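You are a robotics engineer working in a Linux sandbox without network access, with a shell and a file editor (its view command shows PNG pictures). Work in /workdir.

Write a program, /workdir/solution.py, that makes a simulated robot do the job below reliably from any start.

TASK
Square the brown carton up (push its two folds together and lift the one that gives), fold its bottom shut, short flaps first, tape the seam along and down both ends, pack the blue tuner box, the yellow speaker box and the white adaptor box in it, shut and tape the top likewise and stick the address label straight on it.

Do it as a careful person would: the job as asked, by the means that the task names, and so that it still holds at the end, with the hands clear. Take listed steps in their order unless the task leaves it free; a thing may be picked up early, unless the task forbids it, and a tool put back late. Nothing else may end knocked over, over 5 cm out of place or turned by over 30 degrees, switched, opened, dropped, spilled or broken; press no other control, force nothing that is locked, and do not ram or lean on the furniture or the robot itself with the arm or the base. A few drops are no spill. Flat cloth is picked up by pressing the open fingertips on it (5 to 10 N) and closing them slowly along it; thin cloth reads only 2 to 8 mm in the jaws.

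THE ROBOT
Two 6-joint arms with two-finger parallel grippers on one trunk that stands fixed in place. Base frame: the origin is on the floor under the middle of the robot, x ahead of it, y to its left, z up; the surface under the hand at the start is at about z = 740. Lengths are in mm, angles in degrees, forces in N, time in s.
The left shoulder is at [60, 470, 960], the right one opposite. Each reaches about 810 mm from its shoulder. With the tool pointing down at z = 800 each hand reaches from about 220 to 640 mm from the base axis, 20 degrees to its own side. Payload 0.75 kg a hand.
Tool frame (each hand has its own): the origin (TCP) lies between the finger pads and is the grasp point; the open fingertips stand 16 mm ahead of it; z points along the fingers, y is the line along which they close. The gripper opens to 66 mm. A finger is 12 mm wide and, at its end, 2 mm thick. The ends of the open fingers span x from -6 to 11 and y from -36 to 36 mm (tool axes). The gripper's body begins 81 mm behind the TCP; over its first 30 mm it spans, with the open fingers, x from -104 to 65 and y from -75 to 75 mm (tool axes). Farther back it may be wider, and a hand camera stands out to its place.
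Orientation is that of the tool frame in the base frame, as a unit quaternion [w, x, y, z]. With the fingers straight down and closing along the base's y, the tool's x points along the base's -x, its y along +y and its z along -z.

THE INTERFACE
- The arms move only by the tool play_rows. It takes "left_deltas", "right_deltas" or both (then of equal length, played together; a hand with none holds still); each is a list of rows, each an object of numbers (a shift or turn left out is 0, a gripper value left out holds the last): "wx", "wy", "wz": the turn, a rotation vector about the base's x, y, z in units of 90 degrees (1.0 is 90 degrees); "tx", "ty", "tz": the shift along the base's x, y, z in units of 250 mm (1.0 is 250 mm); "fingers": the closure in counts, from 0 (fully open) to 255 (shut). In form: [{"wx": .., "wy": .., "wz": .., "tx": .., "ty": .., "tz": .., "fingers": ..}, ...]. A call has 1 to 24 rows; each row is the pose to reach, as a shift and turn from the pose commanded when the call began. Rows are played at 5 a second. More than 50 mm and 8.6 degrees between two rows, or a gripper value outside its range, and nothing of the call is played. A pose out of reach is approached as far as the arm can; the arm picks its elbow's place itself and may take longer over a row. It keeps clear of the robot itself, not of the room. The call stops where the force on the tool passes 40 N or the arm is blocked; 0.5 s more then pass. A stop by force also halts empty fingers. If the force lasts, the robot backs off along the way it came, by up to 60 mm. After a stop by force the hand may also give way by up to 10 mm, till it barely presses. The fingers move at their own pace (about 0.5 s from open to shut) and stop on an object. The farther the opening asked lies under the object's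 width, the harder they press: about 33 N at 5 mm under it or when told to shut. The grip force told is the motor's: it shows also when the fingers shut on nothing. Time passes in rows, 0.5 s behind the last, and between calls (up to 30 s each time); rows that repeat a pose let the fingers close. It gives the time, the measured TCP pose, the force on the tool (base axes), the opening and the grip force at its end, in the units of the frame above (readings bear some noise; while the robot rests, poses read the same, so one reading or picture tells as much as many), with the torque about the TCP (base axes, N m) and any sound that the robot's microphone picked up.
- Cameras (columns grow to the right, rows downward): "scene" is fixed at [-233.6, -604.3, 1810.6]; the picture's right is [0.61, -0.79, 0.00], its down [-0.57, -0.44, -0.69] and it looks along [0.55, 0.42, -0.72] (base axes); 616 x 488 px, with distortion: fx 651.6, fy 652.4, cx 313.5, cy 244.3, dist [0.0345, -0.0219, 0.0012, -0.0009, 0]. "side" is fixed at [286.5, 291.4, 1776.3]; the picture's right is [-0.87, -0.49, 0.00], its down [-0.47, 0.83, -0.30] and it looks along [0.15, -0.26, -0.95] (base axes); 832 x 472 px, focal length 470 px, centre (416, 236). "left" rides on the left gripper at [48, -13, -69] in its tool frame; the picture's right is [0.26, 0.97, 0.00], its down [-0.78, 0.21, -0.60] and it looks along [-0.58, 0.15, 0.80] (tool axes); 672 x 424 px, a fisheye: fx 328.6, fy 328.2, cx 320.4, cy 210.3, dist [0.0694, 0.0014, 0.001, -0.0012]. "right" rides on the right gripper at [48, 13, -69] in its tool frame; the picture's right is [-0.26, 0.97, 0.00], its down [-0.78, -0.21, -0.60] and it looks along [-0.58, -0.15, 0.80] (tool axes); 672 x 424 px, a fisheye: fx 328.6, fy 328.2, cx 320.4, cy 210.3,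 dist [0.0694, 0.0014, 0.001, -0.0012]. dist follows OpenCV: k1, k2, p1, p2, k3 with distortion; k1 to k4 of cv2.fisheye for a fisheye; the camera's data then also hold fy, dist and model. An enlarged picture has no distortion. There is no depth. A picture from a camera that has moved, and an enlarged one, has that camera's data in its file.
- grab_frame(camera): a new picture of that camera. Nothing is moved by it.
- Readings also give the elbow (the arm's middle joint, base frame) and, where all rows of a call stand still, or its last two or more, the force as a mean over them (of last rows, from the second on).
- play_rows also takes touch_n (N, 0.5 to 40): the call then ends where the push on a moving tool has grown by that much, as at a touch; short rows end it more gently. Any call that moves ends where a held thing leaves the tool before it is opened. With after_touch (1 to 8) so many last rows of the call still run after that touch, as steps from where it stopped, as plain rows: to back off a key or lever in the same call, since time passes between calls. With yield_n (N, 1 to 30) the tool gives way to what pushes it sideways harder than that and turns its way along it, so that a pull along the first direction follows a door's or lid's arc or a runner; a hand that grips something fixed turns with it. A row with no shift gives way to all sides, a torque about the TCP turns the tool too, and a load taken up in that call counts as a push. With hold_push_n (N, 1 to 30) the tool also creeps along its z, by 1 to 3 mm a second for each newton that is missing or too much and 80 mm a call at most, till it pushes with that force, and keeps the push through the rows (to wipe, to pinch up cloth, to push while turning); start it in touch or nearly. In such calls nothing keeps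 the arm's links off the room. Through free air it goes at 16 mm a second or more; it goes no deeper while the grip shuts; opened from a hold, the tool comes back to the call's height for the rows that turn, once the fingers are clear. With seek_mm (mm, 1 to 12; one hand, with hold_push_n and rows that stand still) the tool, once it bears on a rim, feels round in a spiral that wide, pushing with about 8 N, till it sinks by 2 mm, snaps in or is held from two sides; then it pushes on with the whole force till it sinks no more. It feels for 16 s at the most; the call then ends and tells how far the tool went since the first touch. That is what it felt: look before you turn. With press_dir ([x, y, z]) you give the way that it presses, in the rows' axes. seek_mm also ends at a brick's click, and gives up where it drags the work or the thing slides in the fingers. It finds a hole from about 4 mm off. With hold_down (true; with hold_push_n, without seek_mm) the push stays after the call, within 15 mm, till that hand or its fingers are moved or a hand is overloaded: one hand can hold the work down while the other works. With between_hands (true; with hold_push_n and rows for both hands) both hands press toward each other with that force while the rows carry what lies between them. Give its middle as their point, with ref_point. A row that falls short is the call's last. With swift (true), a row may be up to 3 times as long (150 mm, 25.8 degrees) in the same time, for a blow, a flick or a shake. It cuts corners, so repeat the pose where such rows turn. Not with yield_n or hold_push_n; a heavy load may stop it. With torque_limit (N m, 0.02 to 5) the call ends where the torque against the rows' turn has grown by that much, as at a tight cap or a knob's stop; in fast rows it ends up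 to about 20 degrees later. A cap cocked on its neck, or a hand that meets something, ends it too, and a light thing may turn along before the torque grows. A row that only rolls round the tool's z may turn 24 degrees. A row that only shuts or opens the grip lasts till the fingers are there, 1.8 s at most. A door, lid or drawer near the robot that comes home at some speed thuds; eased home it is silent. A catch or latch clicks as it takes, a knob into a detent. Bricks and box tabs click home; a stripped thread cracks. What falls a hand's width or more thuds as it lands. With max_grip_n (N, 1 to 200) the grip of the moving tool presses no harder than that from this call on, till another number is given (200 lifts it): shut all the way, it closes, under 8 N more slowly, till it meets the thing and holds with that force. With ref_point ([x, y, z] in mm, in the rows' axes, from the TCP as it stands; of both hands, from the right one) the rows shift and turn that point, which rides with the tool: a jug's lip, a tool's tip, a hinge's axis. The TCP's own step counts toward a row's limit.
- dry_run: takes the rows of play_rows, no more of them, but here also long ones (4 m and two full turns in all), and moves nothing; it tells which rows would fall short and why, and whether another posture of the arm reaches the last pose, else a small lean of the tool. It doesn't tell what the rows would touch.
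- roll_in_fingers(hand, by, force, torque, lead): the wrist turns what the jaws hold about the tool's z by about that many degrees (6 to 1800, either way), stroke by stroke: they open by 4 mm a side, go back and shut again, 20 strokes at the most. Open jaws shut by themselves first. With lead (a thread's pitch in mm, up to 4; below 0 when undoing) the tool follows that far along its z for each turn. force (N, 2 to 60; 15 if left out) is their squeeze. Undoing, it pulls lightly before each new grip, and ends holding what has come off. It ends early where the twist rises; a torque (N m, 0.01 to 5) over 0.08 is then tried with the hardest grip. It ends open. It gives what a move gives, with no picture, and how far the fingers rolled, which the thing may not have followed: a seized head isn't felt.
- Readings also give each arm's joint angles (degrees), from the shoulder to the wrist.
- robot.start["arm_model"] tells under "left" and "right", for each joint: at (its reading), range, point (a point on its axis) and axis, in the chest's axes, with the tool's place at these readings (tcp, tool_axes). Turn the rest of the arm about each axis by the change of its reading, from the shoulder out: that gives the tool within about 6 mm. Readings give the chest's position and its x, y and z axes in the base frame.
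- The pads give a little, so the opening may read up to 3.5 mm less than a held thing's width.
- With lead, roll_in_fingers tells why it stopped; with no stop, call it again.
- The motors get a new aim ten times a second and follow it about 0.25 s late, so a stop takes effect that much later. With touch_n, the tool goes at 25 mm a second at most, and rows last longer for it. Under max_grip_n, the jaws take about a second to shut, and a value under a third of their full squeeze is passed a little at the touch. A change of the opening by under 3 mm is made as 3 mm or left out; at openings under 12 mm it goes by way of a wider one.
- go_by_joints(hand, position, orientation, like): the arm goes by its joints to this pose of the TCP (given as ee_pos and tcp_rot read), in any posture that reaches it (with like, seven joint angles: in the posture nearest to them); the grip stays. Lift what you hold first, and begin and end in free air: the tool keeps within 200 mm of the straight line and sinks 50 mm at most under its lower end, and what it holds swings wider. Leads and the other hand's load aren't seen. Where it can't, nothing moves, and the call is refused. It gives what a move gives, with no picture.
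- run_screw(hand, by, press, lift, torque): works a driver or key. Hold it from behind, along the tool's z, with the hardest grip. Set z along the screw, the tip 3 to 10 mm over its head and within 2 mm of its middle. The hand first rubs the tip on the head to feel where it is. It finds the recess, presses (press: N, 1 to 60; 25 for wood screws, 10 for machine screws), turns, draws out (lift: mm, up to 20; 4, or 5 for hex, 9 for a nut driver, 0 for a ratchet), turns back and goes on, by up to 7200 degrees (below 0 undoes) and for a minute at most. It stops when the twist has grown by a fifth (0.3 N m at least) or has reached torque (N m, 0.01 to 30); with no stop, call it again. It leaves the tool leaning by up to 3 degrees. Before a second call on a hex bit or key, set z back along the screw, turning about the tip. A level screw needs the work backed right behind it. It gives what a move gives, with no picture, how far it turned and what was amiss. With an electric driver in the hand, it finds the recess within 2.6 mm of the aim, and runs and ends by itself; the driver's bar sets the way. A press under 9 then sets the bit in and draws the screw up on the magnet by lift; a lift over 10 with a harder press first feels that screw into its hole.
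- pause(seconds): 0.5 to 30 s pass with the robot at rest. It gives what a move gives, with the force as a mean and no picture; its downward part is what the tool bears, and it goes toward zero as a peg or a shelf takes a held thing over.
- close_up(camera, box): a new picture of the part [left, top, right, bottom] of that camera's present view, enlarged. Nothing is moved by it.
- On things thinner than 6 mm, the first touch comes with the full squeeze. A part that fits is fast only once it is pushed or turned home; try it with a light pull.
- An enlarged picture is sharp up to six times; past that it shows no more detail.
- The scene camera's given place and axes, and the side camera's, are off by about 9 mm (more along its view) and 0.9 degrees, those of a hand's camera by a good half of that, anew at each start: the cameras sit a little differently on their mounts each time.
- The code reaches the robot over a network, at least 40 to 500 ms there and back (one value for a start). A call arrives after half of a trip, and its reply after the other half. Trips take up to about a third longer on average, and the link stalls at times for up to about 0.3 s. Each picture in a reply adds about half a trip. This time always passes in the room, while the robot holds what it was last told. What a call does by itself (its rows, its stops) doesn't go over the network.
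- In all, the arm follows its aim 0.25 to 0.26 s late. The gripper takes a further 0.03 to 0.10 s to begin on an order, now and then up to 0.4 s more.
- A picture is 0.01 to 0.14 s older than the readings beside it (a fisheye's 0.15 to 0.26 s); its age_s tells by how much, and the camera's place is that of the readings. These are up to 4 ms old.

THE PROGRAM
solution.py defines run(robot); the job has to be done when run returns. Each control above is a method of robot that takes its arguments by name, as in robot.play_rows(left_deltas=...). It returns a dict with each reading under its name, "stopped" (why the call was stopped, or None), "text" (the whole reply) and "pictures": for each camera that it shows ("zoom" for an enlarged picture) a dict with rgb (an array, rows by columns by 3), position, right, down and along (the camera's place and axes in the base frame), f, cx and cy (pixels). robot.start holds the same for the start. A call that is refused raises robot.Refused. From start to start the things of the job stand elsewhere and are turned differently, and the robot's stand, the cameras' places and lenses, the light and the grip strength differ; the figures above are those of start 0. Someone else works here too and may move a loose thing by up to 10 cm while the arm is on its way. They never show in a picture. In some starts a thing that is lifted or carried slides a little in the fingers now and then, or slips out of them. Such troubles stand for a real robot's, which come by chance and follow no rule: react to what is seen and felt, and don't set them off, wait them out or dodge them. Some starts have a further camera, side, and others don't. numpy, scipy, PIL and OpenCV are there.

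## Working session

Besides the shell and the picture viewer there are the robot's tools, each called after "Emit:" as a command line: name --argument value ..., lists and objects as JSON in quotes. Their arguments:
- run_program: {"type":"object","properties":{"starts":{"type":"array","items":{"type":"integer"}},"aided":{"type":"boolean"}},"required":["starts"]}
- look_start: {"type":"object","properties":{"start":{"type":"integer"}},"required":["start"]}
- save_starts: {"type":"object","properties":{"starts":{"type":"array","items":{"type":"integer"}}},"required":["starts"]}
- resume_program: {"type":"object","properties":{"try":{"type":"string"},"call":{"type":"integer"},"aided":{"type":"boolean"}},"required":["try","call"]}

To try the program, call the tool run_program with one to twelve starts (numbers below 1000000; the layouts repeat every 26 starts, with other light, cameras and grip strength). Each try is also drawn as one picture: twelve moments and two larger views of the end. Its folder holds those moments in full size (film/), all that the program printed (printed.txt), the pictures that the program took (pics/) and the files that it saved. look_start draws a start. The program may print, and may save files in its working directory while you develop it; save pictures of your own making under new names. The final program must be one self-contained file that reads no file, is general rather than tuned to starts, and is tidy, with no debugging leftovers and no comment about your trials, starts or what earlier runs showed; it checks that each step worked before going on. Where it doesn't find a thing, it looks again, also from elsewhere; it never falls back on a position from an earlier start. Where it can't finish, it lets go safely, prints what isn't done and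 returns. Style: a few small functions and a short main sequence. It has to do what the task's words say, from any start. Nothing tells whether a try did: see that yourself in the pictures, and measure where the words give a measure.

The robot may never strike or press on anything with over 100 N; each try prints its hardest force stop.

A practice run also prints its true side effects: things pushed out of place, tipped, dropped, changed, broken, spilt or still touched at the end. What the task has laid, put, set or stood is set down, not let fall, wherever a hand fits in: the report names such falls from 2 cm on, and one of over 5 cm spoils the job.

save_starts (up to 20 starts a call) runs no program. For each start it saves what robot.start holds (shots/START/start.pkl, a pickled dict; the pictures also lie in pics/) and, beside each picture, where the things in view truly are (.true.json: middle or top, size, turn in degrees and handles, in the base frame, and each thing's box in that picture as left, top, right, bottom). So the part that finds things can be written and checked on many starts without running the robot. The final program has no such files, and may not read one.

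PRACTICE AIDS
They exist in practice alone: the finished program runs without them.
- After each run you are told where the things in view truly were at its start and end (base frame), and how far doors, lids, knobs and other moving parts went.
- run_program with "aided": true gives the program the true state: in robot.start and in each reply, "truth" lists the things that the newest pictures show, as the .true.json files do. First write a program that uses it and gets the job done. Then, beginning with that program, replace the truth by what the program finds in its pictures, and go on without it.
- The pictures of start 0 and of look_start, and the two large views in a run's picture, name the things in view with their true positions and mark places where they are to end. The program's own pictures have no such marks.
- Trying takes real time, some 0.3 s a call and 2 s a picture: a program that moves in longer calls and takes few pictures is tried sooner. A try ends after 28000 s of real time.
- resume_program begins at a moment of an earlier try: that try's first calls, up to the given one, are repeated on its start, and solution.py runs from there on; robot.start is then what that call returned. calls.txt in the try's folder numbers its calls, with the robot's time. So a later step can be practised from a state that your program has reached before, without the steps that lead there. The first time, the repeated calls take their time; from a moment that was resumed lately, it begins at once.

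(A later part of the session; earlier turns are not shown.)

```bash
cd /workdir; ls p t; wc -l p/*; ls runs | tail -15; cat runs/078_start48/printed.txt | tail -20; head -c 9000 runs/078_start48/log.txt
```

```text
p:
a_geo.py
b_arm.py
c_see.py
d_things.py
e_bot.py
f_carton.py
g_flaps.py
h_tape.py
i_pack.py

t:
build.py
cal2.py
col.py
ed.py
fake.py
gl.sh
gunfit.py
guntest.py
gunview.py
gv.py
h54.py
hook.py
hyp.py
load.py
log.sh
pv.py
side.py
sv.py
tapelog.sh
th.py
tones.py
x1.py
x2.py
x3.py
  174 p/a_geo.py
  194 p/b_arm.py
  166 p/c_see.py
  169 p/d_things.py
  188 p/e_bot.py
  252 p/f_carton.py
  214 p/g_flaps.py
  225 p/h_tape.py
  147 p/i_pack.py
 1729 total
073_start54
074_start29
075_start29
076_start33
077_start29
078_start34
078_start35
078_start38
078_start39
078_start40
078_start42
078_start44
078_start46
078_start47
078_start48
pop again: stopped in row 3 (right hand): the force on the tool passed its limit at 40 N (the readings are from after the stop); the commanded pose is now the measured one
pop again: stopped in row 3 (right hand): the force on the tool passed its limit at 40 N (the readings are from after the stop); the commanded pose is now the measured one
pop again: stopped in row 3 (right hand): the force on the tool passed its limit at 40 N (the readings are from after the stop); the commanded pose is now the measured one
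failed in pop Trouble('stopped in row 3 (right hand): the force on the tool passed its limit at 40 N (the readings
== 0 survey from call 0 t 0
  #1 t3 survey l tip[241 306 1047] e[-1 1 -3][0 0 0] gap65.9/0 q[19 -32 123 27 80 -6]  
  #1 t3 survey r tip[241 -305 1045] e[-1 0 -4][0 0 0] gap65.9/0 q[20 -32 124 27 79 -6]  
  #4 t7 survey l tip[249 316 972] e[0 -1 0][0 0 0] gap65.9/0 q[61 -28 135 -26 68 -18]  
  #4 t7 survey r tip[250 -317 973] e[1 0 1][0 0 0] gap65.9/0 q[60 -28 135 -27 68 -18]  
  #5 t11 survey l tip[213 201 999] e[1 -1 1][0 0 0] gap65.9/0 q[94 -26 145 -70 57 -27]  
  #5 t11 survey r tip[213 -202 1001] e[1 -1 3][0 0 0] gap65.9/0 q[94 -26 145 -69 57 -28]  
  #8 t15 survey l tip[207 163 948] e[1 -2 0][0 0 0] gap65.9/0 q[83 -16 136 -47 44 35]  
  #8 t15 survey r tip[207 -163 947] e[1 2 0][0 0 0] gap65.9/0 q[83 -15 136 -47 44 35]  
  #9 t18 survey l tip[216 113 929] e[0 -1 1][0 0 0] gap65.9/0 q[74 -7 128 -27 32 87]  
  #9 t18 survey r tip[216 -113 928] e[0 1 0][0 0 0] gap65.9/0 q[74 -7 128 -27 32 87]  
  #12 t22 survey l tip[330 122 983] e[1 -1 0][0 0 0] gap65.9/0 q[45 7 95 16 66 8]  
  #12 t22 survey r tip[331 -124 983] e[2 0 0][0 0 0] gap65.9/0 q[45 7 95 16 66 8]  
  #15 t28 survey l tip[506 257 958] e[-1 0 1][0 0 0] gap65.9/0 q[1 42 77 73 98 67]  
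  #15 t28 survey r tip[507 -258 958] e[0 -1 1][0 0 0] gap65.9/0 q[1 42 77 73 98 67]  
  #18 t32 survey l tip[340 278 926] e[-1 0 1][0 0 0] gap65.9/0 q[-1 3 143 85 66 -20]  
  #18 t32 survey r tip[342 -278 925] e[1 -1 0][0 0 0] gap65.9/0 q[-1 3 143 85 66 -20]  
FIND #20 survey/take_stock order board at [497 299 748] yaw 82.2 moved [15 10 0][0 0 82] [] found 0.11 0.46 0.70 cpu 4.3 | true-est [-6 1 -4] yaw 0.8 tilt 0
FIND #20 survey/take_stock blue tuner box at [605 287 768] yaw 85.9 moved [108 -12 0][0 0 4] [] found 0.00 0.75 cpu 1.4 | true-est [-10 0 0] yaw 1.1 tilt 0
FIND #20 survey/take_stock yellow speaker box at [510 300 766] yaw 82.0 moved [13 0 0][0 0 0] [] found 0.75 cpu 0.6 | true-est [-9 -1 0] yaw 1.0 tilt 0
FIND #20 survey/take_stock white adaptor box at [409 312 772] yaw 79.3 moved [-88 12 0][0 0 -3] [] found 0.11 0.80 cpu 1.5 | true-est [-8 -1 0] yaw 0.7 tilt 0
FIND #20 survey/take_stock label at [559 -352 823] yaw -5.1 moved [17 49 0][0 0 -5] [] found 0.86 cpu 0.6 | true-est [2 4 0] yaw 1.1 tilt 0
FIND #20 survey/take_stock tape gun at [467 -470 777] yaw -4.7 moved [-3 3 0][0 0 0] [] found 0.60 0.60 0.60 cpu 5.5 | true-est [3 1 0] yaw 0.7 tilt 0
PEEK #21  true-est [-1 1 0] rot [-0.2 -0.9  0.5] res 0 wall [2] b:- - 0 -0 t:- - -0 0
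== 1 pop from call 22 t 64
  #23 t69 drag_flat/travel l tip[484 55 791] e[1 1 2][0 0 0] gap0.0/26 q[43 50 60 4 58 -19]  
  #24 t73 drag_flat/travel r tip[398 -242 795] e[1 2 1][0 0 0] gap0.0/26 q[35 19 117 -2 31 7]  
  #25 t75 pop/drag_flat l tip[479 58 750] e[-3 4 1][1 0 0] gap0.0/26 q[43 53 62 4 54 -20] P[0 0 -9]  
  #25 t75 pop/drag_flat r tip[394 -246 756] e[-3 -2 2][0 0 0] gap0.0/25 q[34 24 119 -2 25 7] P[0 0 -9]  
  #26 t76 pop/drag_flat l tip[481 58 754] e[-13 -57 5][0 0 -10] gap0.0/26 q[43 53 63 4 53 -20] P[1 2 -9]  STOP stopped in row 3 (right hand): the force on the tool passed its limit at 40 N (the readings are from after the stop); the commanded pose is now the measured one
  #26 t76 pop/drag_flat r tip[399 -242 757] e[-64 -48 3][0 0 -9] gap0.0/0 q[34 25 117 -2 26 6] P[1 2 -9]  STOP stopped in row 3 (right hand): the force on the tool passed its limit at 40 N (the readings are from after the stop); the commanded pose is now the measured one
  #27 t78 drag_flat/withdraw l tip[482 55 758] e[2 -2 4][0 0 0] gap0.0/26 q[43 53 62 5 54 -20]  
  #28 t79 drag_flat/withdraw l tip[484 58 790] e[6 -4 12][-1 -1 0] gap0.0/26 q[43 49 63 4 55 -20]  
  #29 t81 drag_flat/withdraw l tip[485 59 840] e[6 -3 12][-1 -1 0] gap0.0/25 q[43 45 61 4 62 -19]  
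  #30 t83 drag_flat/withdraw l tip[485 60 890] e[6 -2 12][-1 -1 0] gap0.0/26 q[43 42 56 4 69 -18]  
  #31 t84 drag_flat/withdraw r tip[397 -242 758] e[-2 0 1][0 0 0] gap0.0/0 q[34 25 117 -2 27 6]  
  #32 t86 drag_flat/withdraw r tip[394 -245 788] e[-1 0 6][0 0 0] gap0.0/0 q[34 20 118 -2 30 6]  
  #33 t87 drag_flat/withdraw r tip[395 -244 838] e[0 0 6][0 0 0] gap0.0/0 q[34 13 116 -1 39 5]  
  #34 t89 drag_flat/withdraw r tip[394 -245 888] e[-1 0 7][0 0 0] gap0.0/0 q[34 7 113 -1 48 5]  
  #35 t91 see_carton/travel l tip[385 117 1060] e[3 -4 11][-1 -1 0] gap65.9/0 q[42 17 65 11 89 -13]  
  #36 t94 see_carton/travel r tip[381 -209 1051] e[-1 1 8][0 -1 -1] gap65.9/0 q[28 6 84 21 85 -11]  
FIND #38 see/see_carton carton at [442 -96 749] yaw -16.1 moved [-36 -52 2][0 1 -10] [2 0 0 0 0 0] found 0.92 0.95 cpu 1.2 | true-est [-1 1 0] rot [-0.2 -1.2  0.6] res 1 wall [2] b:0 -0 0 0 t:- - -0 0
RETRY pop again: stopped in row 3 (right hand): the force on the tool passed its limit at 40 N (the readings are from after the stop); the commanded pose is now the measured one
  #39 t98 drag_flat/travel l tip[485 55 790] e[-1 -2 1][0 0 0] gap0.0/26 q[43 51 59 4 59 -20]  
  #40 t101 drag_flat/travel r tip[399 -242 790] e[-1 -2 -4][0 0 0] gap0.0/26 q[34 20 117 -2 31 7]  
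  #41 t103 pop/drag_flat l tip[482 60 750] e[-4 2 1][1 0 -1] gap0.0/26 q[43 54 62 4 54 -21] P[0 0 -9]  
  #41 t103 pop/drag_flat r tip[397 -243 756] e[-3 -2 2][0 0 0] gap0.0/26 q[35 25 118 -3 26 8] P[0 0 -9]  
  #42 t104 pop/drag_flat l tip[485 62 755] e[-8 -53 6][0 0 -10] gap0.0/25 q[43 52 63 4 53 -21] P[1 2 -9]  STOP stopped in row 3 (right hand): the force on the tool passed its limit at 40 N (the readings are from after the stop); the commanded pose is now the measured one
  #42 t104 pop/drag_flat r tip[403 -237 757] e[-59 -44 3][0 0 -9] gap0.0/0 q[35 26 116 -2 27 6] P[1 2 -9]  STOP stopped in row 3 (right hand): the force on the tool passed its limit at 40 N (the readings are from after the stop); the commanded pose is now the measured one
  #43 t106 drag_flat/withdraw l tip[486 58 759] e[1 -3 4][0 0 0] gap0.0/26 q[43 52 62 5 53 -21]  
  #44 t107 drag_flat/withdraw l tip[486 61 790] e[3 -5 10][-1 -1 0] gap0.0/26 q[42 49 64 5 55 -21]  
  #45 t109 drag_flat/withdraw l tip[487 60 839] e[4 -6 9][-1 -1 0] gap0.0/25 q[42 45 61 4 61 -20]  
  #46 t110 drag_flat/withdraw l tip[487 62 891] e[4 -4 11][-1 -1 0] gap0.0/26 q[42 42 57 4 69 -19]  
  #47 t112 drag_flat/withdraw r tip[401 -240 757] e[-2 -2 0][0 0 0] gap0.0/0 q[35 25 116 -3 27 7]  
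  #48 t113 drag_flat/withdraw r tip[397 -241 787] e[-2 -1 5][0 0 0] gap0.0/0 q[35 20 117 -2 30 7]  
  #49 t115 drag_flat/withdraw r tip[399 -240 838] e[0 0 6][0 -1 0] gap0.0/0 q[35 14 115 -1 39 6]  
  #50 t117 drag_flat/withdraw r tip[399 -240 889] e[0 0 7][0 -1 -1] gap0.0/0 q[35 8 111 -1 48 6]  
  #51 t119 see_carton/travel l tip[388 117 1060] e[6 -4 11][-1 -1 0] gap65.9/0 q[42 18 64 11 89 -13]  
  #52 t121 see_carton/travel r tip[381 -209 1050] e[-1 0 8][0 0 -1] gap65.9/0 q[28 6 84 21 85 -11]  
FIND #54 see/see_carton carton at [447 -92 747] yaw -15.5 moved [-30 -48 0][0 0 -10] [2 0 0 0 0 0] found 0.92 0.94 cpu 1.1 | true-est [0 1 2] rot [-0.4 -0.2  0.5] res 0 wall [2] b:0 -0 0 0 t:- - -0 0
RETRY pop again: stopped in row 3 (right hand): the force on the tool passed its limit at 40 N (the readings are from after the stop); the commanded pose is now the measured one
  #55 t126 drag_flat/travel l tip[488 61 789] e[-1 -2 0][0 0 0] gap0.0/26 q[42 50 60 4 59 -20]  
  #56 t129 drag_flat/travel r tip[406 -238 792] e[-1 -1 -2][0 0 0] gap0.0/25 q[34 21 115 -1 32 6]  
  #57 t131 pop/drag_flat l tip[487 65 750] e[-3 2 1][1 0 0] gap0.0/26 q[42 53 62 4 54 -21] P[0 0 -9]  
  #57 t131 pop/drag_flat r tip[405 -239 756] e[-2 -2 2][-1 0 0] gap0.0/25 q[34 26 115 -3 27 7] P[0 0 -9]  
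  #58 t132 pop/drag_flat l tip[489 66 757] e[-4 -49 8][0 -1 -9] gap0.0/26 q[42 52 63 5 53 -20] P[1 2 -9]  STOP stopped in row 3 (right hand): the force on the tool passed its limit at 40 N (the readings are from after the stop); the commanded pose is now the measured one
  #58 t132 pop/drag_flat r tip[411 -233 757] e[-51 -39 3][0 0 -9] gap0.0/0 q[34 27 114 -2 28 5] P[1 2 -9]  STOP stopped in row 3 (right hand): the force on the tool passed its limit at 40 N (the readings are from after the stop); the commanded pose is now the measured one
  #59 t133 drag_flat/withdraw l tip[491 62 763] e[2 -4 6][0 0 0] gap0.0/26 q[42 52 62 4 53 -21]  
  #60 t135 drag_flat/withdraw l tip[490 64 791] e[3 -7 10][-1 -1 0] gap0.0/26 q[42 49 64 4 55 -20]  
  #61 t136 drag_flat/withdraw l tip[491 65 840] e[4 -6 9][-1 -1 0] gap0.0/26 q[42 45 61 4 61 -20]  
  #62 t138 drag_flat/withdraw l tip[490 66 889] e[4 -5 8][-1 -1 0] gap0.0/26 q[42 42 57 4 68 -19]  
  #63 t140 drag_flat/withdraw r tip[408 -235 758] e[-3 -3 1][0 0 0] gap0.0/0 q[34 26 114 -2 28 6]  
  #64 t141 drag_flat/withdraw r tip[405 -238 788] e[-2 -3 6][0 0 0] gap0.0/0 q[34 21 115 -2 32 6]  
  #65 t143 drag_flat/withdraw r tip[405 -237 838] e[-2 -2 6][0 0 0] gap0.0/0 q[34 15 113 -1 40 5]  
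  #66 t144 drag_flat/withdraw r tip[405 -238 889] e[-2 -3 7][0 0 0] gap0.0/0 q[34 10 109 -1 49 5]  
  #67 t147 see_carton/travel l tip[385 116 1056] e[2 -6 8][-1 -1 0] gap65.9/0 q[43 18 65 11 89 -13]  
  #68 t149 see_carton/travel r tip[381 -213 1049] e[-
```

```bash
cd /workdir; cat p/a_geo.py p/b_arm.py p/e_bot.py
```

```text
"""Squares up a flat carton, shuts and tapes its bottom, packs three boxes, shuts and tapes its top and labels it.

Lengths are in mm, angles in degrees, forces in N. Poses and frames are 4 x 4 matrices in the base frame.
A solid is an array of blocks, a block is its eight corners.
"""
import contextlib
import copy
import itertools
import re

import cv2
import numpy as np
from scipy.optimize import least_squares
from scipy.spatial.transform import Rotation


class Trouble(Exception):
    """A step did not go as it should."""


def check(worked, complaint):
    if not worked:
        raise Trouble(complaint)


def attempt(step, *arguments, tries=3):
    """Every step starts from what was last seen, so one that went wrong can be taken again."""
    for _ in range(tries - 1):
        try:
            return step(*arguments)
        except Trouble as trouble:
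            print('%s again: %s' % (step.__name__, trouble))
    return step(*arguments)


# ---------------------------------------------------------------- geometry

X, Y, Z = np.eye(3)
NONE = np.zeros(3)
TIP = 17.0
CUBE = np.array(list(itertools.product((-0.5, 0.5), repeat=3)))
inv = np.linalg.inv
norm = np.linalg.norm


def cos(angle):
    return np.cos(np.radians(angle))


def sin(angle):
    return np.sin(np.radians(angle))


def bearing(x, y):
    return np.degrees(np.arctan2(y, x))


def wrap(angle, period=360):
    return (angle + period / 2) % period - period / 2


def unit(v):
    return np.asarray(v, float) / norm(v)


def pose(place, axes=np.eye(3)):
    T = np.eye(4)
    T[:3, :3], T[:3, 3] = axes, place
    return T


def shift(x=0.0, y=0.0, z=0.0):
    return pose([x, y, z])


def rx(angle):
    c, s = cos(angle), sin(angle)
    return np.array([[1, 0, 0, 0], [0, c, -s, 0], [0, s, c, 0], [0, 0, 0, 1]])


def ry(angle):
    c, s = cos(angle), sin(angle)
    return np.array([[c, 0, s, 0], [0, 1, 0, 0], [-s, 0, c, 0], [0, 0, 0, 1]])


def rz(angle):
    c, s = cos(angle), sin(angle)
    return np.array([[c, -s, 0, 0], [s, c, 0, 0], [0, 0, 1, 0], [0, 0, 0, 1]])


def level(x, y, z, yaw=0.0):
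    return shift(x, y, z) @ rz(yaw)


def yaw_of(T):
    """The turn about the vertical of a frame whose y lies level."""
    return bearing(T[1, 1], -T[0, 1])


def put(T, points):
    return np.asarray(points, float) @ T[:3, :3].T + T[:3, 3]


def up(T, height):
    return shift(z=height) @ T


def back(T, distance):
    return T @ shift(z=-distance)


def about(point, turn):
    return pose(point) @ turn @ pose(-np.asarray(point, float))


def twist(step):
    """A shift and a rotation vector as a matrix."""
    return pose(step[:3], Rotation.from_rotvec(np.radians(step[3:6])).as_matrix())


def between(A, B):
    """The shift and the rotation vector, in base axes, that lead from one pose to another."""
    return np.r_[B[:3, 3] - A[:3, 3], np.degrees(Rotation.from_matrix(B[:3, :3] @ A[:3, :3].T).as_rotvec())]


def moved(T, step):
    return pose(T[:3, 3] + step[:3], twist(step)[:3, :3] @ T[:3, :3])


def blend(A, B, share):
    return moved(A, share * between(A, B))


def apart(A, B):
    step = between(A, B)
    return norm(step[:3]), norm(step[3:])


def near(A, B, mm, deg):
    far, angle = apart(A, B)
    return far < mm and angle < deg


def hand(tip, heading=0.0, lean=0.0, roll=0.0):
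    """The tool pose with the fingertips at `tip`, pointing down but for `lean` toward `heading`.
    Without roll the fingers close across the heading and the camera trails."""
    return pose(tip) @ rz(heading) @ ry(180 - lean) @ rz(roll) @ shift(z=-TIP)


def block(centre, size):
    return CUBE * size + centre


def planes(solid):
    """Outward normals and offsets of the blocks' faces."""
    a, b, c = (solid[:, corners] for corners in ([0, 4, 0, 2, 0, 1], [1, 5, 1, 3, 2, 3], [2, 6, 4, 6, 4, 5]))
    normals = np.cross(b - a, c - a)
    normals *= np.sign((normals * (a - solid.mean(1, keepdims=True))).sum(2, keepdims=True)) / norm(normals, axis=2, keepdims=True)
    return normals, (normals * a).sum(2, keepdims=True)


def distance(points, solid):
    """How far at least each point is from the nearest block."""
    normals, offsets = planes(solid)
    return (normals @ points.T - offsets).max(1).min(0)


def first_hit(rays, solid):
    """How far, in its own length, each ray from the origin gets before it meets a block."""
    normals, offsets = planes(solid)
    rate = normals @ rays.T + 1e-12
    reach = offsets / rate
    enter, leave = np.where(rate < 0, reach, 0).max(1), np.where(rate > 0, reach, np.inf).min(1)
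    return np.where(enter < leave, enter, np.inf).min(0)
from a_geo import *


# ---------------------------------------------------------------- one arm

LIMITS = np.array([[-174, -103, 3, -174, -104, -174], [174, 69, 177, 174, 125, 174]], float)
UPPER_ARM, FOREARM, HAND = np.array([59.6, 0, 300]), 300.0, 199.8
PARK = np.array([0, -20, 105, 0, 80, 0.0])
OPEN = 66.0
SAG = np.array([0, 0.173, 0.09, 0.40, 0.186, 0])
STICTION = np.array([0.153, 0.443, 0.45, 0.12, 0.21, 0.146])
STIFFNESS = np.array([135, 320, 330, 140, 300, 20])
HAND_BALLS = np.array([[0, 52, -85, 28], [0, -52, -85, 28], [0, 0, -85, 28], [0, 0, -120, 32], [-82, 0, -118, 40],
                       [50, 0, -76, 24], [0, 0, -165, 42], [0, 0, -205, 45]], float)

HAND_CORNERS = np.array([[0, 76, -100], [0, -76, -100], [-110, 0, -92], [-110, 0, -145]], float)


class Arm:
    """Kinematics of one arm, and the command that takes its soft joints where they are wanted.
    Joint angles are the true ones: the readings plus the offsets that the survey finds."""

    def __init__(self, name, start):
        self.name, self.side = name, 1 if name == 'left' else -1
        self.shoulder = np.array([60, 470 * self.side, 960.0])
        self.offset = np.zeros(6)
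        self.take(None)
        self.read(start)
        self.give_in()
        self.command = self.aim(self.q)
        self.mount = self.given_mount = inv(self.fk(self.q)) @ camera_pose(start['pictures'][name])
        self.cast, self.past_fingers = NONE, np.float32(1)

    def read(self, reply):
        self.reading = np.delete(np.array(reply[self.name + '_joint angles'], float), 2)
        self.gap = reply[self.name + '_finger_gap']

    def take(self, thing, grasp=None, weight=0.0):
        """Notes what the hand holds, that thing's frame in the tool, its mass and where it was taken."""
        self.holds, self.grasp, self.load, self.tip = thing, grasp, weight, TIP * Z
        self.taken_at = self.goal() if thing else None

    def lose(self):
        """What has slipped out lies somewhere under where it was."""
        thing, last = self.holds, self.at() @ self.grasp
        thing.frame = level(*last[:2, 3], thing.frame[2, 3], yaw_of(last))
        self.take(None)

    def give_in(self):
        """After a stop the robot holds the arm where it has got to."""
        self.q = self.reading + self.offset
        self.command = self.fk(self.reading)
        self.drag, self.push, self.checks = np.zeros(6), NONE, 0

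    def chain(self, q):
        """A point on each joint's axis, the axes and the tool pose."""
        m = -self.side
        waist = pose(self.shoulder) @ rz(m * q[0])
        elbow = waist @ ry(q[1]) @ pose(UPPER_ARM) @ ry(q[2] - 90)
        wrist = elbow @ shift(FOREARM) @ rx(m * q[3])
        flange = wrist @ ry(q[4])
        frames = np.array([waist, waist, elbow, wrist, wrist, flange])
        axes = frames[range(6), :3, [2, 1, 1, 0, 1, 0]] * np.array([[m], [1], [1], [m], [1], [m]])
        return frames[:, :3, 3], axes, flange @ rx(m * q[5]) @ shift(HAND) @ ry(90)

    def fk(self, q):
        return self.chain(q)[2]

    def ik(self, T, like):
        """The joint angles for a tool pose that lie nearest to `like`; None if it is out of reach."""
        m, upper, bend = -self.side, norm(UPPER_ARM), bearing(UPPER_ARM[2], UPPER_ARM[0])
        w = T[:3, 3] - HAND * T[:3, 2] - self.shoulder
        d = norm(w)
        if not 60 < d < upper + FOREARM - 0.5:
            return None
        waist = bearing(w[0], w[1])
        lift = bearing(w[2], norm(w[:2])) - np.degrees(np.arccos((upper ** 2 + d * d - FOREARM ** 2) / (2 * upper * d))) - bend
        elbow = np.degrees(np.arccos((d * d - upper ** 2 - FOREARM ** 2) / (2 * upper * FOREARM))) + bend
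        W = (rz(waist) @ ry(lift + elbow - 90)).T[:3, :3] @ (T @ ry(-90))[:3, :3]
        options = np.array([[m * waist, lift, elbow, m * bearing(-s * W[2, 0], s * W[1, 0]),
                             s * bearing(W[0, 0], norm(W[0, 1:])), m * bearing(s * W[0, 2], s * W[0, 1])] for s in (1, -1)])
        options = like + wrap(options - like)
        return options[np.abs(options - like).sum(1).argmin()]

    def line(self, q, goal, rows):
        """Joint angles along a straight line to a pose, or along a line in joint space; None if a limit is met."""
        if goal.ndim == 1:
            return list(np.linspace(q, goal, rows + 1)[1:])
        start, path = self.fk(q), []
        for i in range(rows):
            q = self.ik(blend(start, goal, (i + 1) / rows), q)
            if q is None or (q < LIMITS[0]).any() or (q > LIMITS[1]).any():
                return None
            path.append(q)
        return path

    def follow(self, poses, bend=1):
        """Joint angles at short steps through these poses, the wrist bent this way all along; None if there are none."""
        start = self.ik(poses[0], np.array([0, 0, 90, 0, 90, 0.0]))
        if start is None:
            return None
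        if start[4] * bend < 0:
            start = start * [1, 1, 1, 1, -1, 1] + [0, 0, 0, 180, 0, 180]
        path = [wrap(start)]
        for T in poses:
            far, angle = apart(self.fk(path[-1]), T)
            line = self.line(path[-1], T, int(max(far / 40, angle / 10)) + 1)
            if line is None or min(q[4] * bend for q in line) < 6:
                return None
            path += line

    def ease(self, poses, bend=1):
        """By about how many degrees the joints keep off their limits, a straight wrist and a straight elbow along
        these poses, and by how many mm the hand keeps off the platform that the robot stands on."""
        path = self.follow(poses, bend)
        if path is None:
            return -np.inf
        corners = np.concatenate([put(self.fk(q - self.offset), HAND_CORNERS) for q in path])
        return min((path - LIMITS[0]).min(), (LIMITS[1] - path).min(), (path[:, 4] * bend).min() - 6, path[:, 2].min() - 22,
                   np.maximum(corners[:, 0] - 186, corners[:, 2] - 838).min())

    def torques(self, q):
        """What the arm's weight, its load and the wanted push put on each joint, in N m."""
        points, axes, tool = self.chain(q)

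        def of(place, force):
            return (axes * np.cross(place - points, force)).sum(1) / 1000
        down = -9.81 * Z
        weight = (of(0.25 * points[1] + 0.75 * points[2], 0.79 * down) * [1, 1, 0, 0, 0, 0]
                  + of(0.38 * points[2] + 0.62 * points[3], 0.73 * down) * [1, 1, 1, 0, 0, 0] + of(put(tool, -75 * Z), 0.955 * down))
        return weight, of(tool[:3, 3], self.load * down), of(put(tool, self.tip), self.push)

    def aim(self, q):
        """The pose to command so that the joints come to rest at q."""
        weight, load, push = self.torques(q)
        friction = (STICTION + [0, 0.087 * abs(weight[1] + load[1]), 0, 0, 0, 0]) * self.drag
        return self.fk(q - self.offset - SAG * weight + friction + np.degrees((push - load) / STIFFNESS))

    def rows(self, path, pushes, gap):
        """The rows for one call along these joint angles."""
        origin, rows = self.command, []
        for q, self.push in zip(path, pushes):
            self.drag, self.q = np.clip(self.drag + (q - self.q) / 0.15, -1, 1), q
            goal = self.aim(q)
            far, angle = apart(self.command, goal)
            self.command = blend(self.command, goal, 1 / max(1, far / 49.5, angle / 8.5))
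            step = between(origin, self.command) / [250, 250, 250, 90, 90, 90]
            rows.append(dict(zip(('tx', 'ty', 'tz', 'wx', 'wy', 'wz'), step.tolist())))
            if gap is not None:
                rows[-1]['fingers'] = round(255 * (1 - gap / OPEN))
        return rows

    def check_command(self):
        """In free air, what the arm misses its goal by is mostly an error in the command that it is thought to hold."""
        self.checks += 1
        self.command = moved(self.command, between(self.fk(self.q - self.offset), self.fk(self.reading)) * max(1 / self.checks, 0.25))

    def at(self):
        return self.fk(self.reading + self.offset)

    def goal(self):
        return self.fk(self.q)

    def balls(self, q):
        """Spheres (x, y, z, radius) that cover the forearm, the hand and what it holds."""
        points, _, tool = self.chain(q)
        fingers = [[0, s * (self.gap / 2 + y), z, r] for s in (1, -1) for y, z, r in ((1, 11, 7), (7, -12, 15), (13, -45, 27))]
        local = np.vstack([fingers, HAND_BALLS])
        if self.holds:
            local = np.vstack([local, np.c_[put(self.grasp, self.holds.balls[:, :3]), self.holds.balls[:, 3]]])
        forearm = np.linspace(points[2], points[3], 6)[:-1]
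        return np.vstack([np.c_[put(tool, local[:, :3]), local[:, 3]], np.c_[forearm, [45] * 5]])

    def to(self, *goals, gap=None, push=None):
        """An order for Bot.move: poses or joint angles to pass, the fingers' gap, and the force to end with."""
        return self, goals, gap, push


def easiest(plans, ease, enough=12):
    """The first of these plans that is easy enough, else the easiest."""
    best, chosen = -np.inf, None
    for plan in plans:
        if ease(plan) > best:
            best, chosen = ease(plan), plan
        if best >= enough:
            break
    check(chosen is not None, 'a pose is out of reach')
    return chosen


def camera_pose(picture):
    u, _, v = np.linalg.svd(np.column_stack([picture['right'], picture['down'], picture['along']]))
    return pose(picture['position'], u @ v)
from d_things import *


# ---------------------------------------------------------------- the robot at its table

ROOM = np.array([block([500, 0, BOARD - 50], [2000, 3000, 100]), block([-100, 0, 738], [580, 3000, 200]),
                 block([60, 470, 850], [140, 140, 380]), block([60, -470, 850], [140, 140, 380])])
SIGHT = unit([0, -0.22, 1])
VANTAGES = (-130, 220, 380), (-30, 150, 450), (-220, 120, 330)
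CLOSE = (-110, 0, 290), (-140, 90, 380), (-40, -60, 420)


def poised(bend):
    """An arm clear of the table, its wrist bent by this much."""
    return np.array([10, -30, 120, 0, bend, 0.0])


class Bot:
    """Both arms, and the things that they have to keep clear of."""

    def __init__(self, robot):
        self.robot = robot
        self.left, self.right = self.arms = [Arm(name, robot.start) for name in ('left', 'right')]
        self.things, self.heard, self.gun_place = {}, [], None

    def other(self, arm):
        return self.right if arm is self.left else self.left

    def call(self, control, arms, **arguments):
        """A control that moves these arms."""
        try:
            reply = getattr(self.robot, control)(**arguments)
        except self.robot.Refused as refusal:
            for arm in arms:
                arm.give_in()
            raise Trouble(str(refusal))
        for arm in self.arms:
            arm.read(reply)
        self.heard += ', '.join(re.findall(r'^heard: (.*)', reply['text'], re.M)).split(', ')
        for arm in self.arms:
            if arm.holds and arm.gap < 15:
                arm.lose()
        trouble = reply['stopped'] or ''.join(re.findall(r'^\w+ hand out of reach.*', reply['text'], re.M))
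        if trouble:
            for arm in arms:
                arm.give_in()
            raise Trouble(trouble)

    def paths(self, orders, mm, deg):
        """Joint angles, row by row, that take the arms through their goals in step with each other."""
        paths = [[arm.q] for arm, *_ in orders]
        for leg in range(max(len(goals) for _, goals, *_ in orders)):
            def lines(rows):
                found = [arm.line(path[-1], goals[min(leg, len(goals) - 1)], rows) for path, (arm, goals, *_) in zip(paths, orders)]
                if None in found:
                    raise Trouble('a pose is out of reach')
                return found
            sizes = [np.divide(apart(arm.fk(a), arm.fk(b)), (mm, deg)).max()
                     for (arm, *_), path, line in zip(orders, paths, lines(8)) for a, b in zip(path[-1:] + line, line)]
            paths = [path + line for path, line in zip(paths, lines(max(1, int(np.ceil(8 * max(sizes))))))]
        return [path[1:] for path in paths]

    def move(self, *orders, mm=36, deg=6.5, free=False, rest=0, **options):
        """Plays orders made by Arm.to, by at most mm and deg a row, and then `rest` still rows."""
        paths, rest = self.paths(orders, mm, deg), max(rest, 2 * free)
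        pushes = [list(np.linspace(arm.push, arm.push if push is None else push, len(path) + 1)[1:])
                  for (arm, _, _, push), path in zip(orders, paths)]
        paths, pushes = ([each + each[-1:] * rest for each in lists] for lists in (paths, pushes))
        for part in np.array_split(range(len(paths[0])), -(-len(paths[0]) // 24)):
            rows = {arm.name + '_deltas': arm.rows([path[i] for i in part], [push[i] for i in part], gap)
                    for (arm, _, gap, _), path, push in zip(orders, paths, pushes)}
            self.call('play_rows', [arm for arm, *_ in orders], **rows, **options)
        for arm, *_ in orders if free else ():
            if np.abs(arm.reading + arm.offset - arm.q).max() > 8:
                self.swing(arm, arm.q)
            arm.check_command()

    def swing(self, arm, q):
        """By the robot's own joint move, for where rows have left the arm in another posture."""
        arm.q, arm.push, arm.checks = q, NONE, 0
        arm.command = arm.aim(q)
        x, y, z, w = Rotation.from_matrix(arm.command[:3, :3]).as_quat().tolist()
        self.call('go_by_joints', [arm], hand=arm.name, position=arm.command[:3, 3].tolist(), orientation=[w, x, y, z],
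                  like=np.insert(q - arm.offset, 2, 0).tolist())

    def grip(self, arms, gap, **options):
        """A flap that slides between the closing fingers stops the call, so it is repeated."""
        for _ in range(4):
            with contextlib.suppress(Trouble):
                return self.move(*(arm.to(arm.q, gap=gap) for arm in arms), rest=3, **options)

    def clearances(self, arm, path):
        """How far the arm is from everything else at each of these joint angles, and its wrist from over its shoulder."""
        solid = np.concatenate([ROOM] + [thing.solid() for thing in self.things.values() if thing is not arm.holds])
        balls, other = np.array([arm.balls(q) for q in path]), self.other(arm).balls(self.other(arm).q)
        room = distance(balls[..., :3].reshape(-1, 3), solid).reshape(len(path), -1)
        mutual = (norm(balls[:, :, None, :3] - other[:, :3], axis=3) - other[:, 3]).min(2)
        ahead = [put(ry(q[1]) @ pose(UPPER_ARM) @ ry(q[2] - 90), FOREARM * X)[0] for q in path]
        return np.minimum((np.minimum(room, mutual) - balls[..., 3]).min(1), np.subtract(ahead, 60))

    def margin(self, arm, route):
        """By how much a route through these joint angles keeps the clearance that it should; that is less near its ends."""
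        path = np.concatenate([np.linspace(a, b, 2 + int(np.abs(b - a).max() / 4)) for a, b in zip([arm.q] + route, route)])
        clear, way = self.clearances(arm, path), np.r_[0, np.cumsum(np.abs(np.diff(path, axis=0)).max(1))]
        return (clear - np.minimum(35, np.minimum(clear[0] + way, clear[-1] + way[-1] - way))).min()

    def bend_over(self, arm, **options):
        """Takes the wrist to the other side of straight, with no row ending near that singular posture."""
        way = -np.sign(arm.q[4])
        self.travel(arm, poised(-20 * way), **options)
        self.move(arm.to(poised(arm.offset[4] - 2.1 * way)), deg=4)
        self.move(arm.to(poised(arm.offset[4] + 6.1 * way)), mm=48, deg=8.4)
        self.move(arm.to(poised(20 * way)), deg=4, free=True)

    def travel(self, arm, *poses, gap=None, bend=1, **options):
        """Through free air to these joint angles, or to the first pose in a posture that can follow the others."""
        path = poses if poses[0].ndim == 1 else arm.follow(poses, bend)
        check(path is not None, 'a pose is out of reach')
        q = path[0]
        if q[4] * arm.q[4] < 0:
            self.bend_over(arm, **options)
        routes, best = [[q]], (-np.inf, None)
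        for lift in -np.array([[0, 12, 0, 0, 0, 0], [0, 25, 0, 0, 0, 0], [0, 10, 20, 0, 0, 0], [0, 45, 0, 0, 0, 0]]):
            home = np.r_[PARK[:3], arm.q[3:]] + lift, np.r_[PARK[:3], q[3:]] + lift
            routes += [[(arm.q + q) / 2 + lift, q], [arm.q + lift, q + lift, q], [arm.q + lift, *home, q + lift, q]]
        for route in routes:
            best = max(best, (self.margin(arm, route), route), key=lambda each: each[0])
            if best[0] > -1:
                break
        if best[0] < -30:
            raise Trouble('no free way for the %s arm' % arm.name)
        self.move(arm.to(*best[1], gap=gap, push=NONE), free=True, **options)

    def look(self, arm):
        return View(self.robot.grab_frame(camera=arm.name)['pictures'][arm.name], arm, self.other(arm))

    def vantage(self, arm, target, offset):
        """The easiest posture that aims the open hand's camera at a point from this offset, mirrored for the right arm."""
        def facing(v):
            return rz(bearing(v[0], v[1])) @ ry(bearing(v[2], norm(v[:2])))
        for inward in np.arange(0, 0.8, 0.1):
            eye = target + np.multiply(offset, [1, arm.side, 1])
            eye[:2] += inward * (arm.shoulder - eye)[:2]
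            poses = [pose(eye) @ facing(target - eye) @ rz(180 + roll) @ inv(facing(arm.mount[:3, :3] @ SIGHT)) @ pose(-arm.mount[:3, 3])
                     for roll in range(-80, 81, 20)]
            postures = [arm.follow([T])[0] for T in poses if arm.ease([T]) > 5]
            postures = [q for q in postures if self.clearances(arm, [q])[0] > 25]
            if postures:
                return min(postures, key=lambda q: norm(q[3:] - PARK[3:]))
        raise Trouble('no place to look from')

    def look_at(self, arms, target, offset):
        for arm in arms:
            self.travel(arm, self.vantage(arm, target, offset), gap=OPEN)
        return [self.look(arm) for arm in arms]

    def find(self, thing, arms, views=None, offsets=VANTAGES, give=(), enough=0.6, former=None):
        """Sees where a thing is: near where it is thought to be, else farther round, else from elsewhere, else round its usual place."""
        usual = copy.copy(thing)
        usual.frame = shift(*thing.usual_place - thing.place()[:2]) @ thing.frame
        for guess, offset in [(thing, None)] * bool(views) + list(itertools.product((thing, usual), offsets)):
            views = views if offset is None else self.look_at(arms, guess.place(), offset)
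            found, frame, angles = likeliest(guess, former, views, give)
            if found > enough:
                thing.frame, thing.angles, self.things[thing.name] = frame, angles, thing
                return
        raise Trouble('the %s is not to be found' % thing.name)

    def confirm(self, thing, arm, gap=None, **options):
        """A last look before a thing is touched, as someone may have moved it; if in doubt, a better one."""
        before, q = thing.frame, arm.q
        for views in [self.look(arm)], None:
            self.find(thing, [arm], views, **options)
            unmoved = near(before, thing.frame, 9, 7)
            if unmoved:
                break
        check(unmoved, 'the %s has been moved' % thing.name)
        thing.frame = before
        if arm.q is not q:
            self.travel(arm, q, gap=gap)

    def withdraw(self, arm):
        """Stops pushing, opens fingers that only pinch, and draws the hand back and up as far as it can."""
        with contextlib.suppress(Trouble):
            self.move(arm.to(arm.q, push=NONE, gap=None if arm.holds or not 1 < arm.gap < 40 else 40), rest=3)
        for way in (-25 * arm.goal()[:3, 2] * (not arm.holds), 50 * Z, 50 * Z):
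            with contextlib.suppress(Trouble):
                self.move(arm.to(pose(way) @ arm.goal()), mm=12)
```

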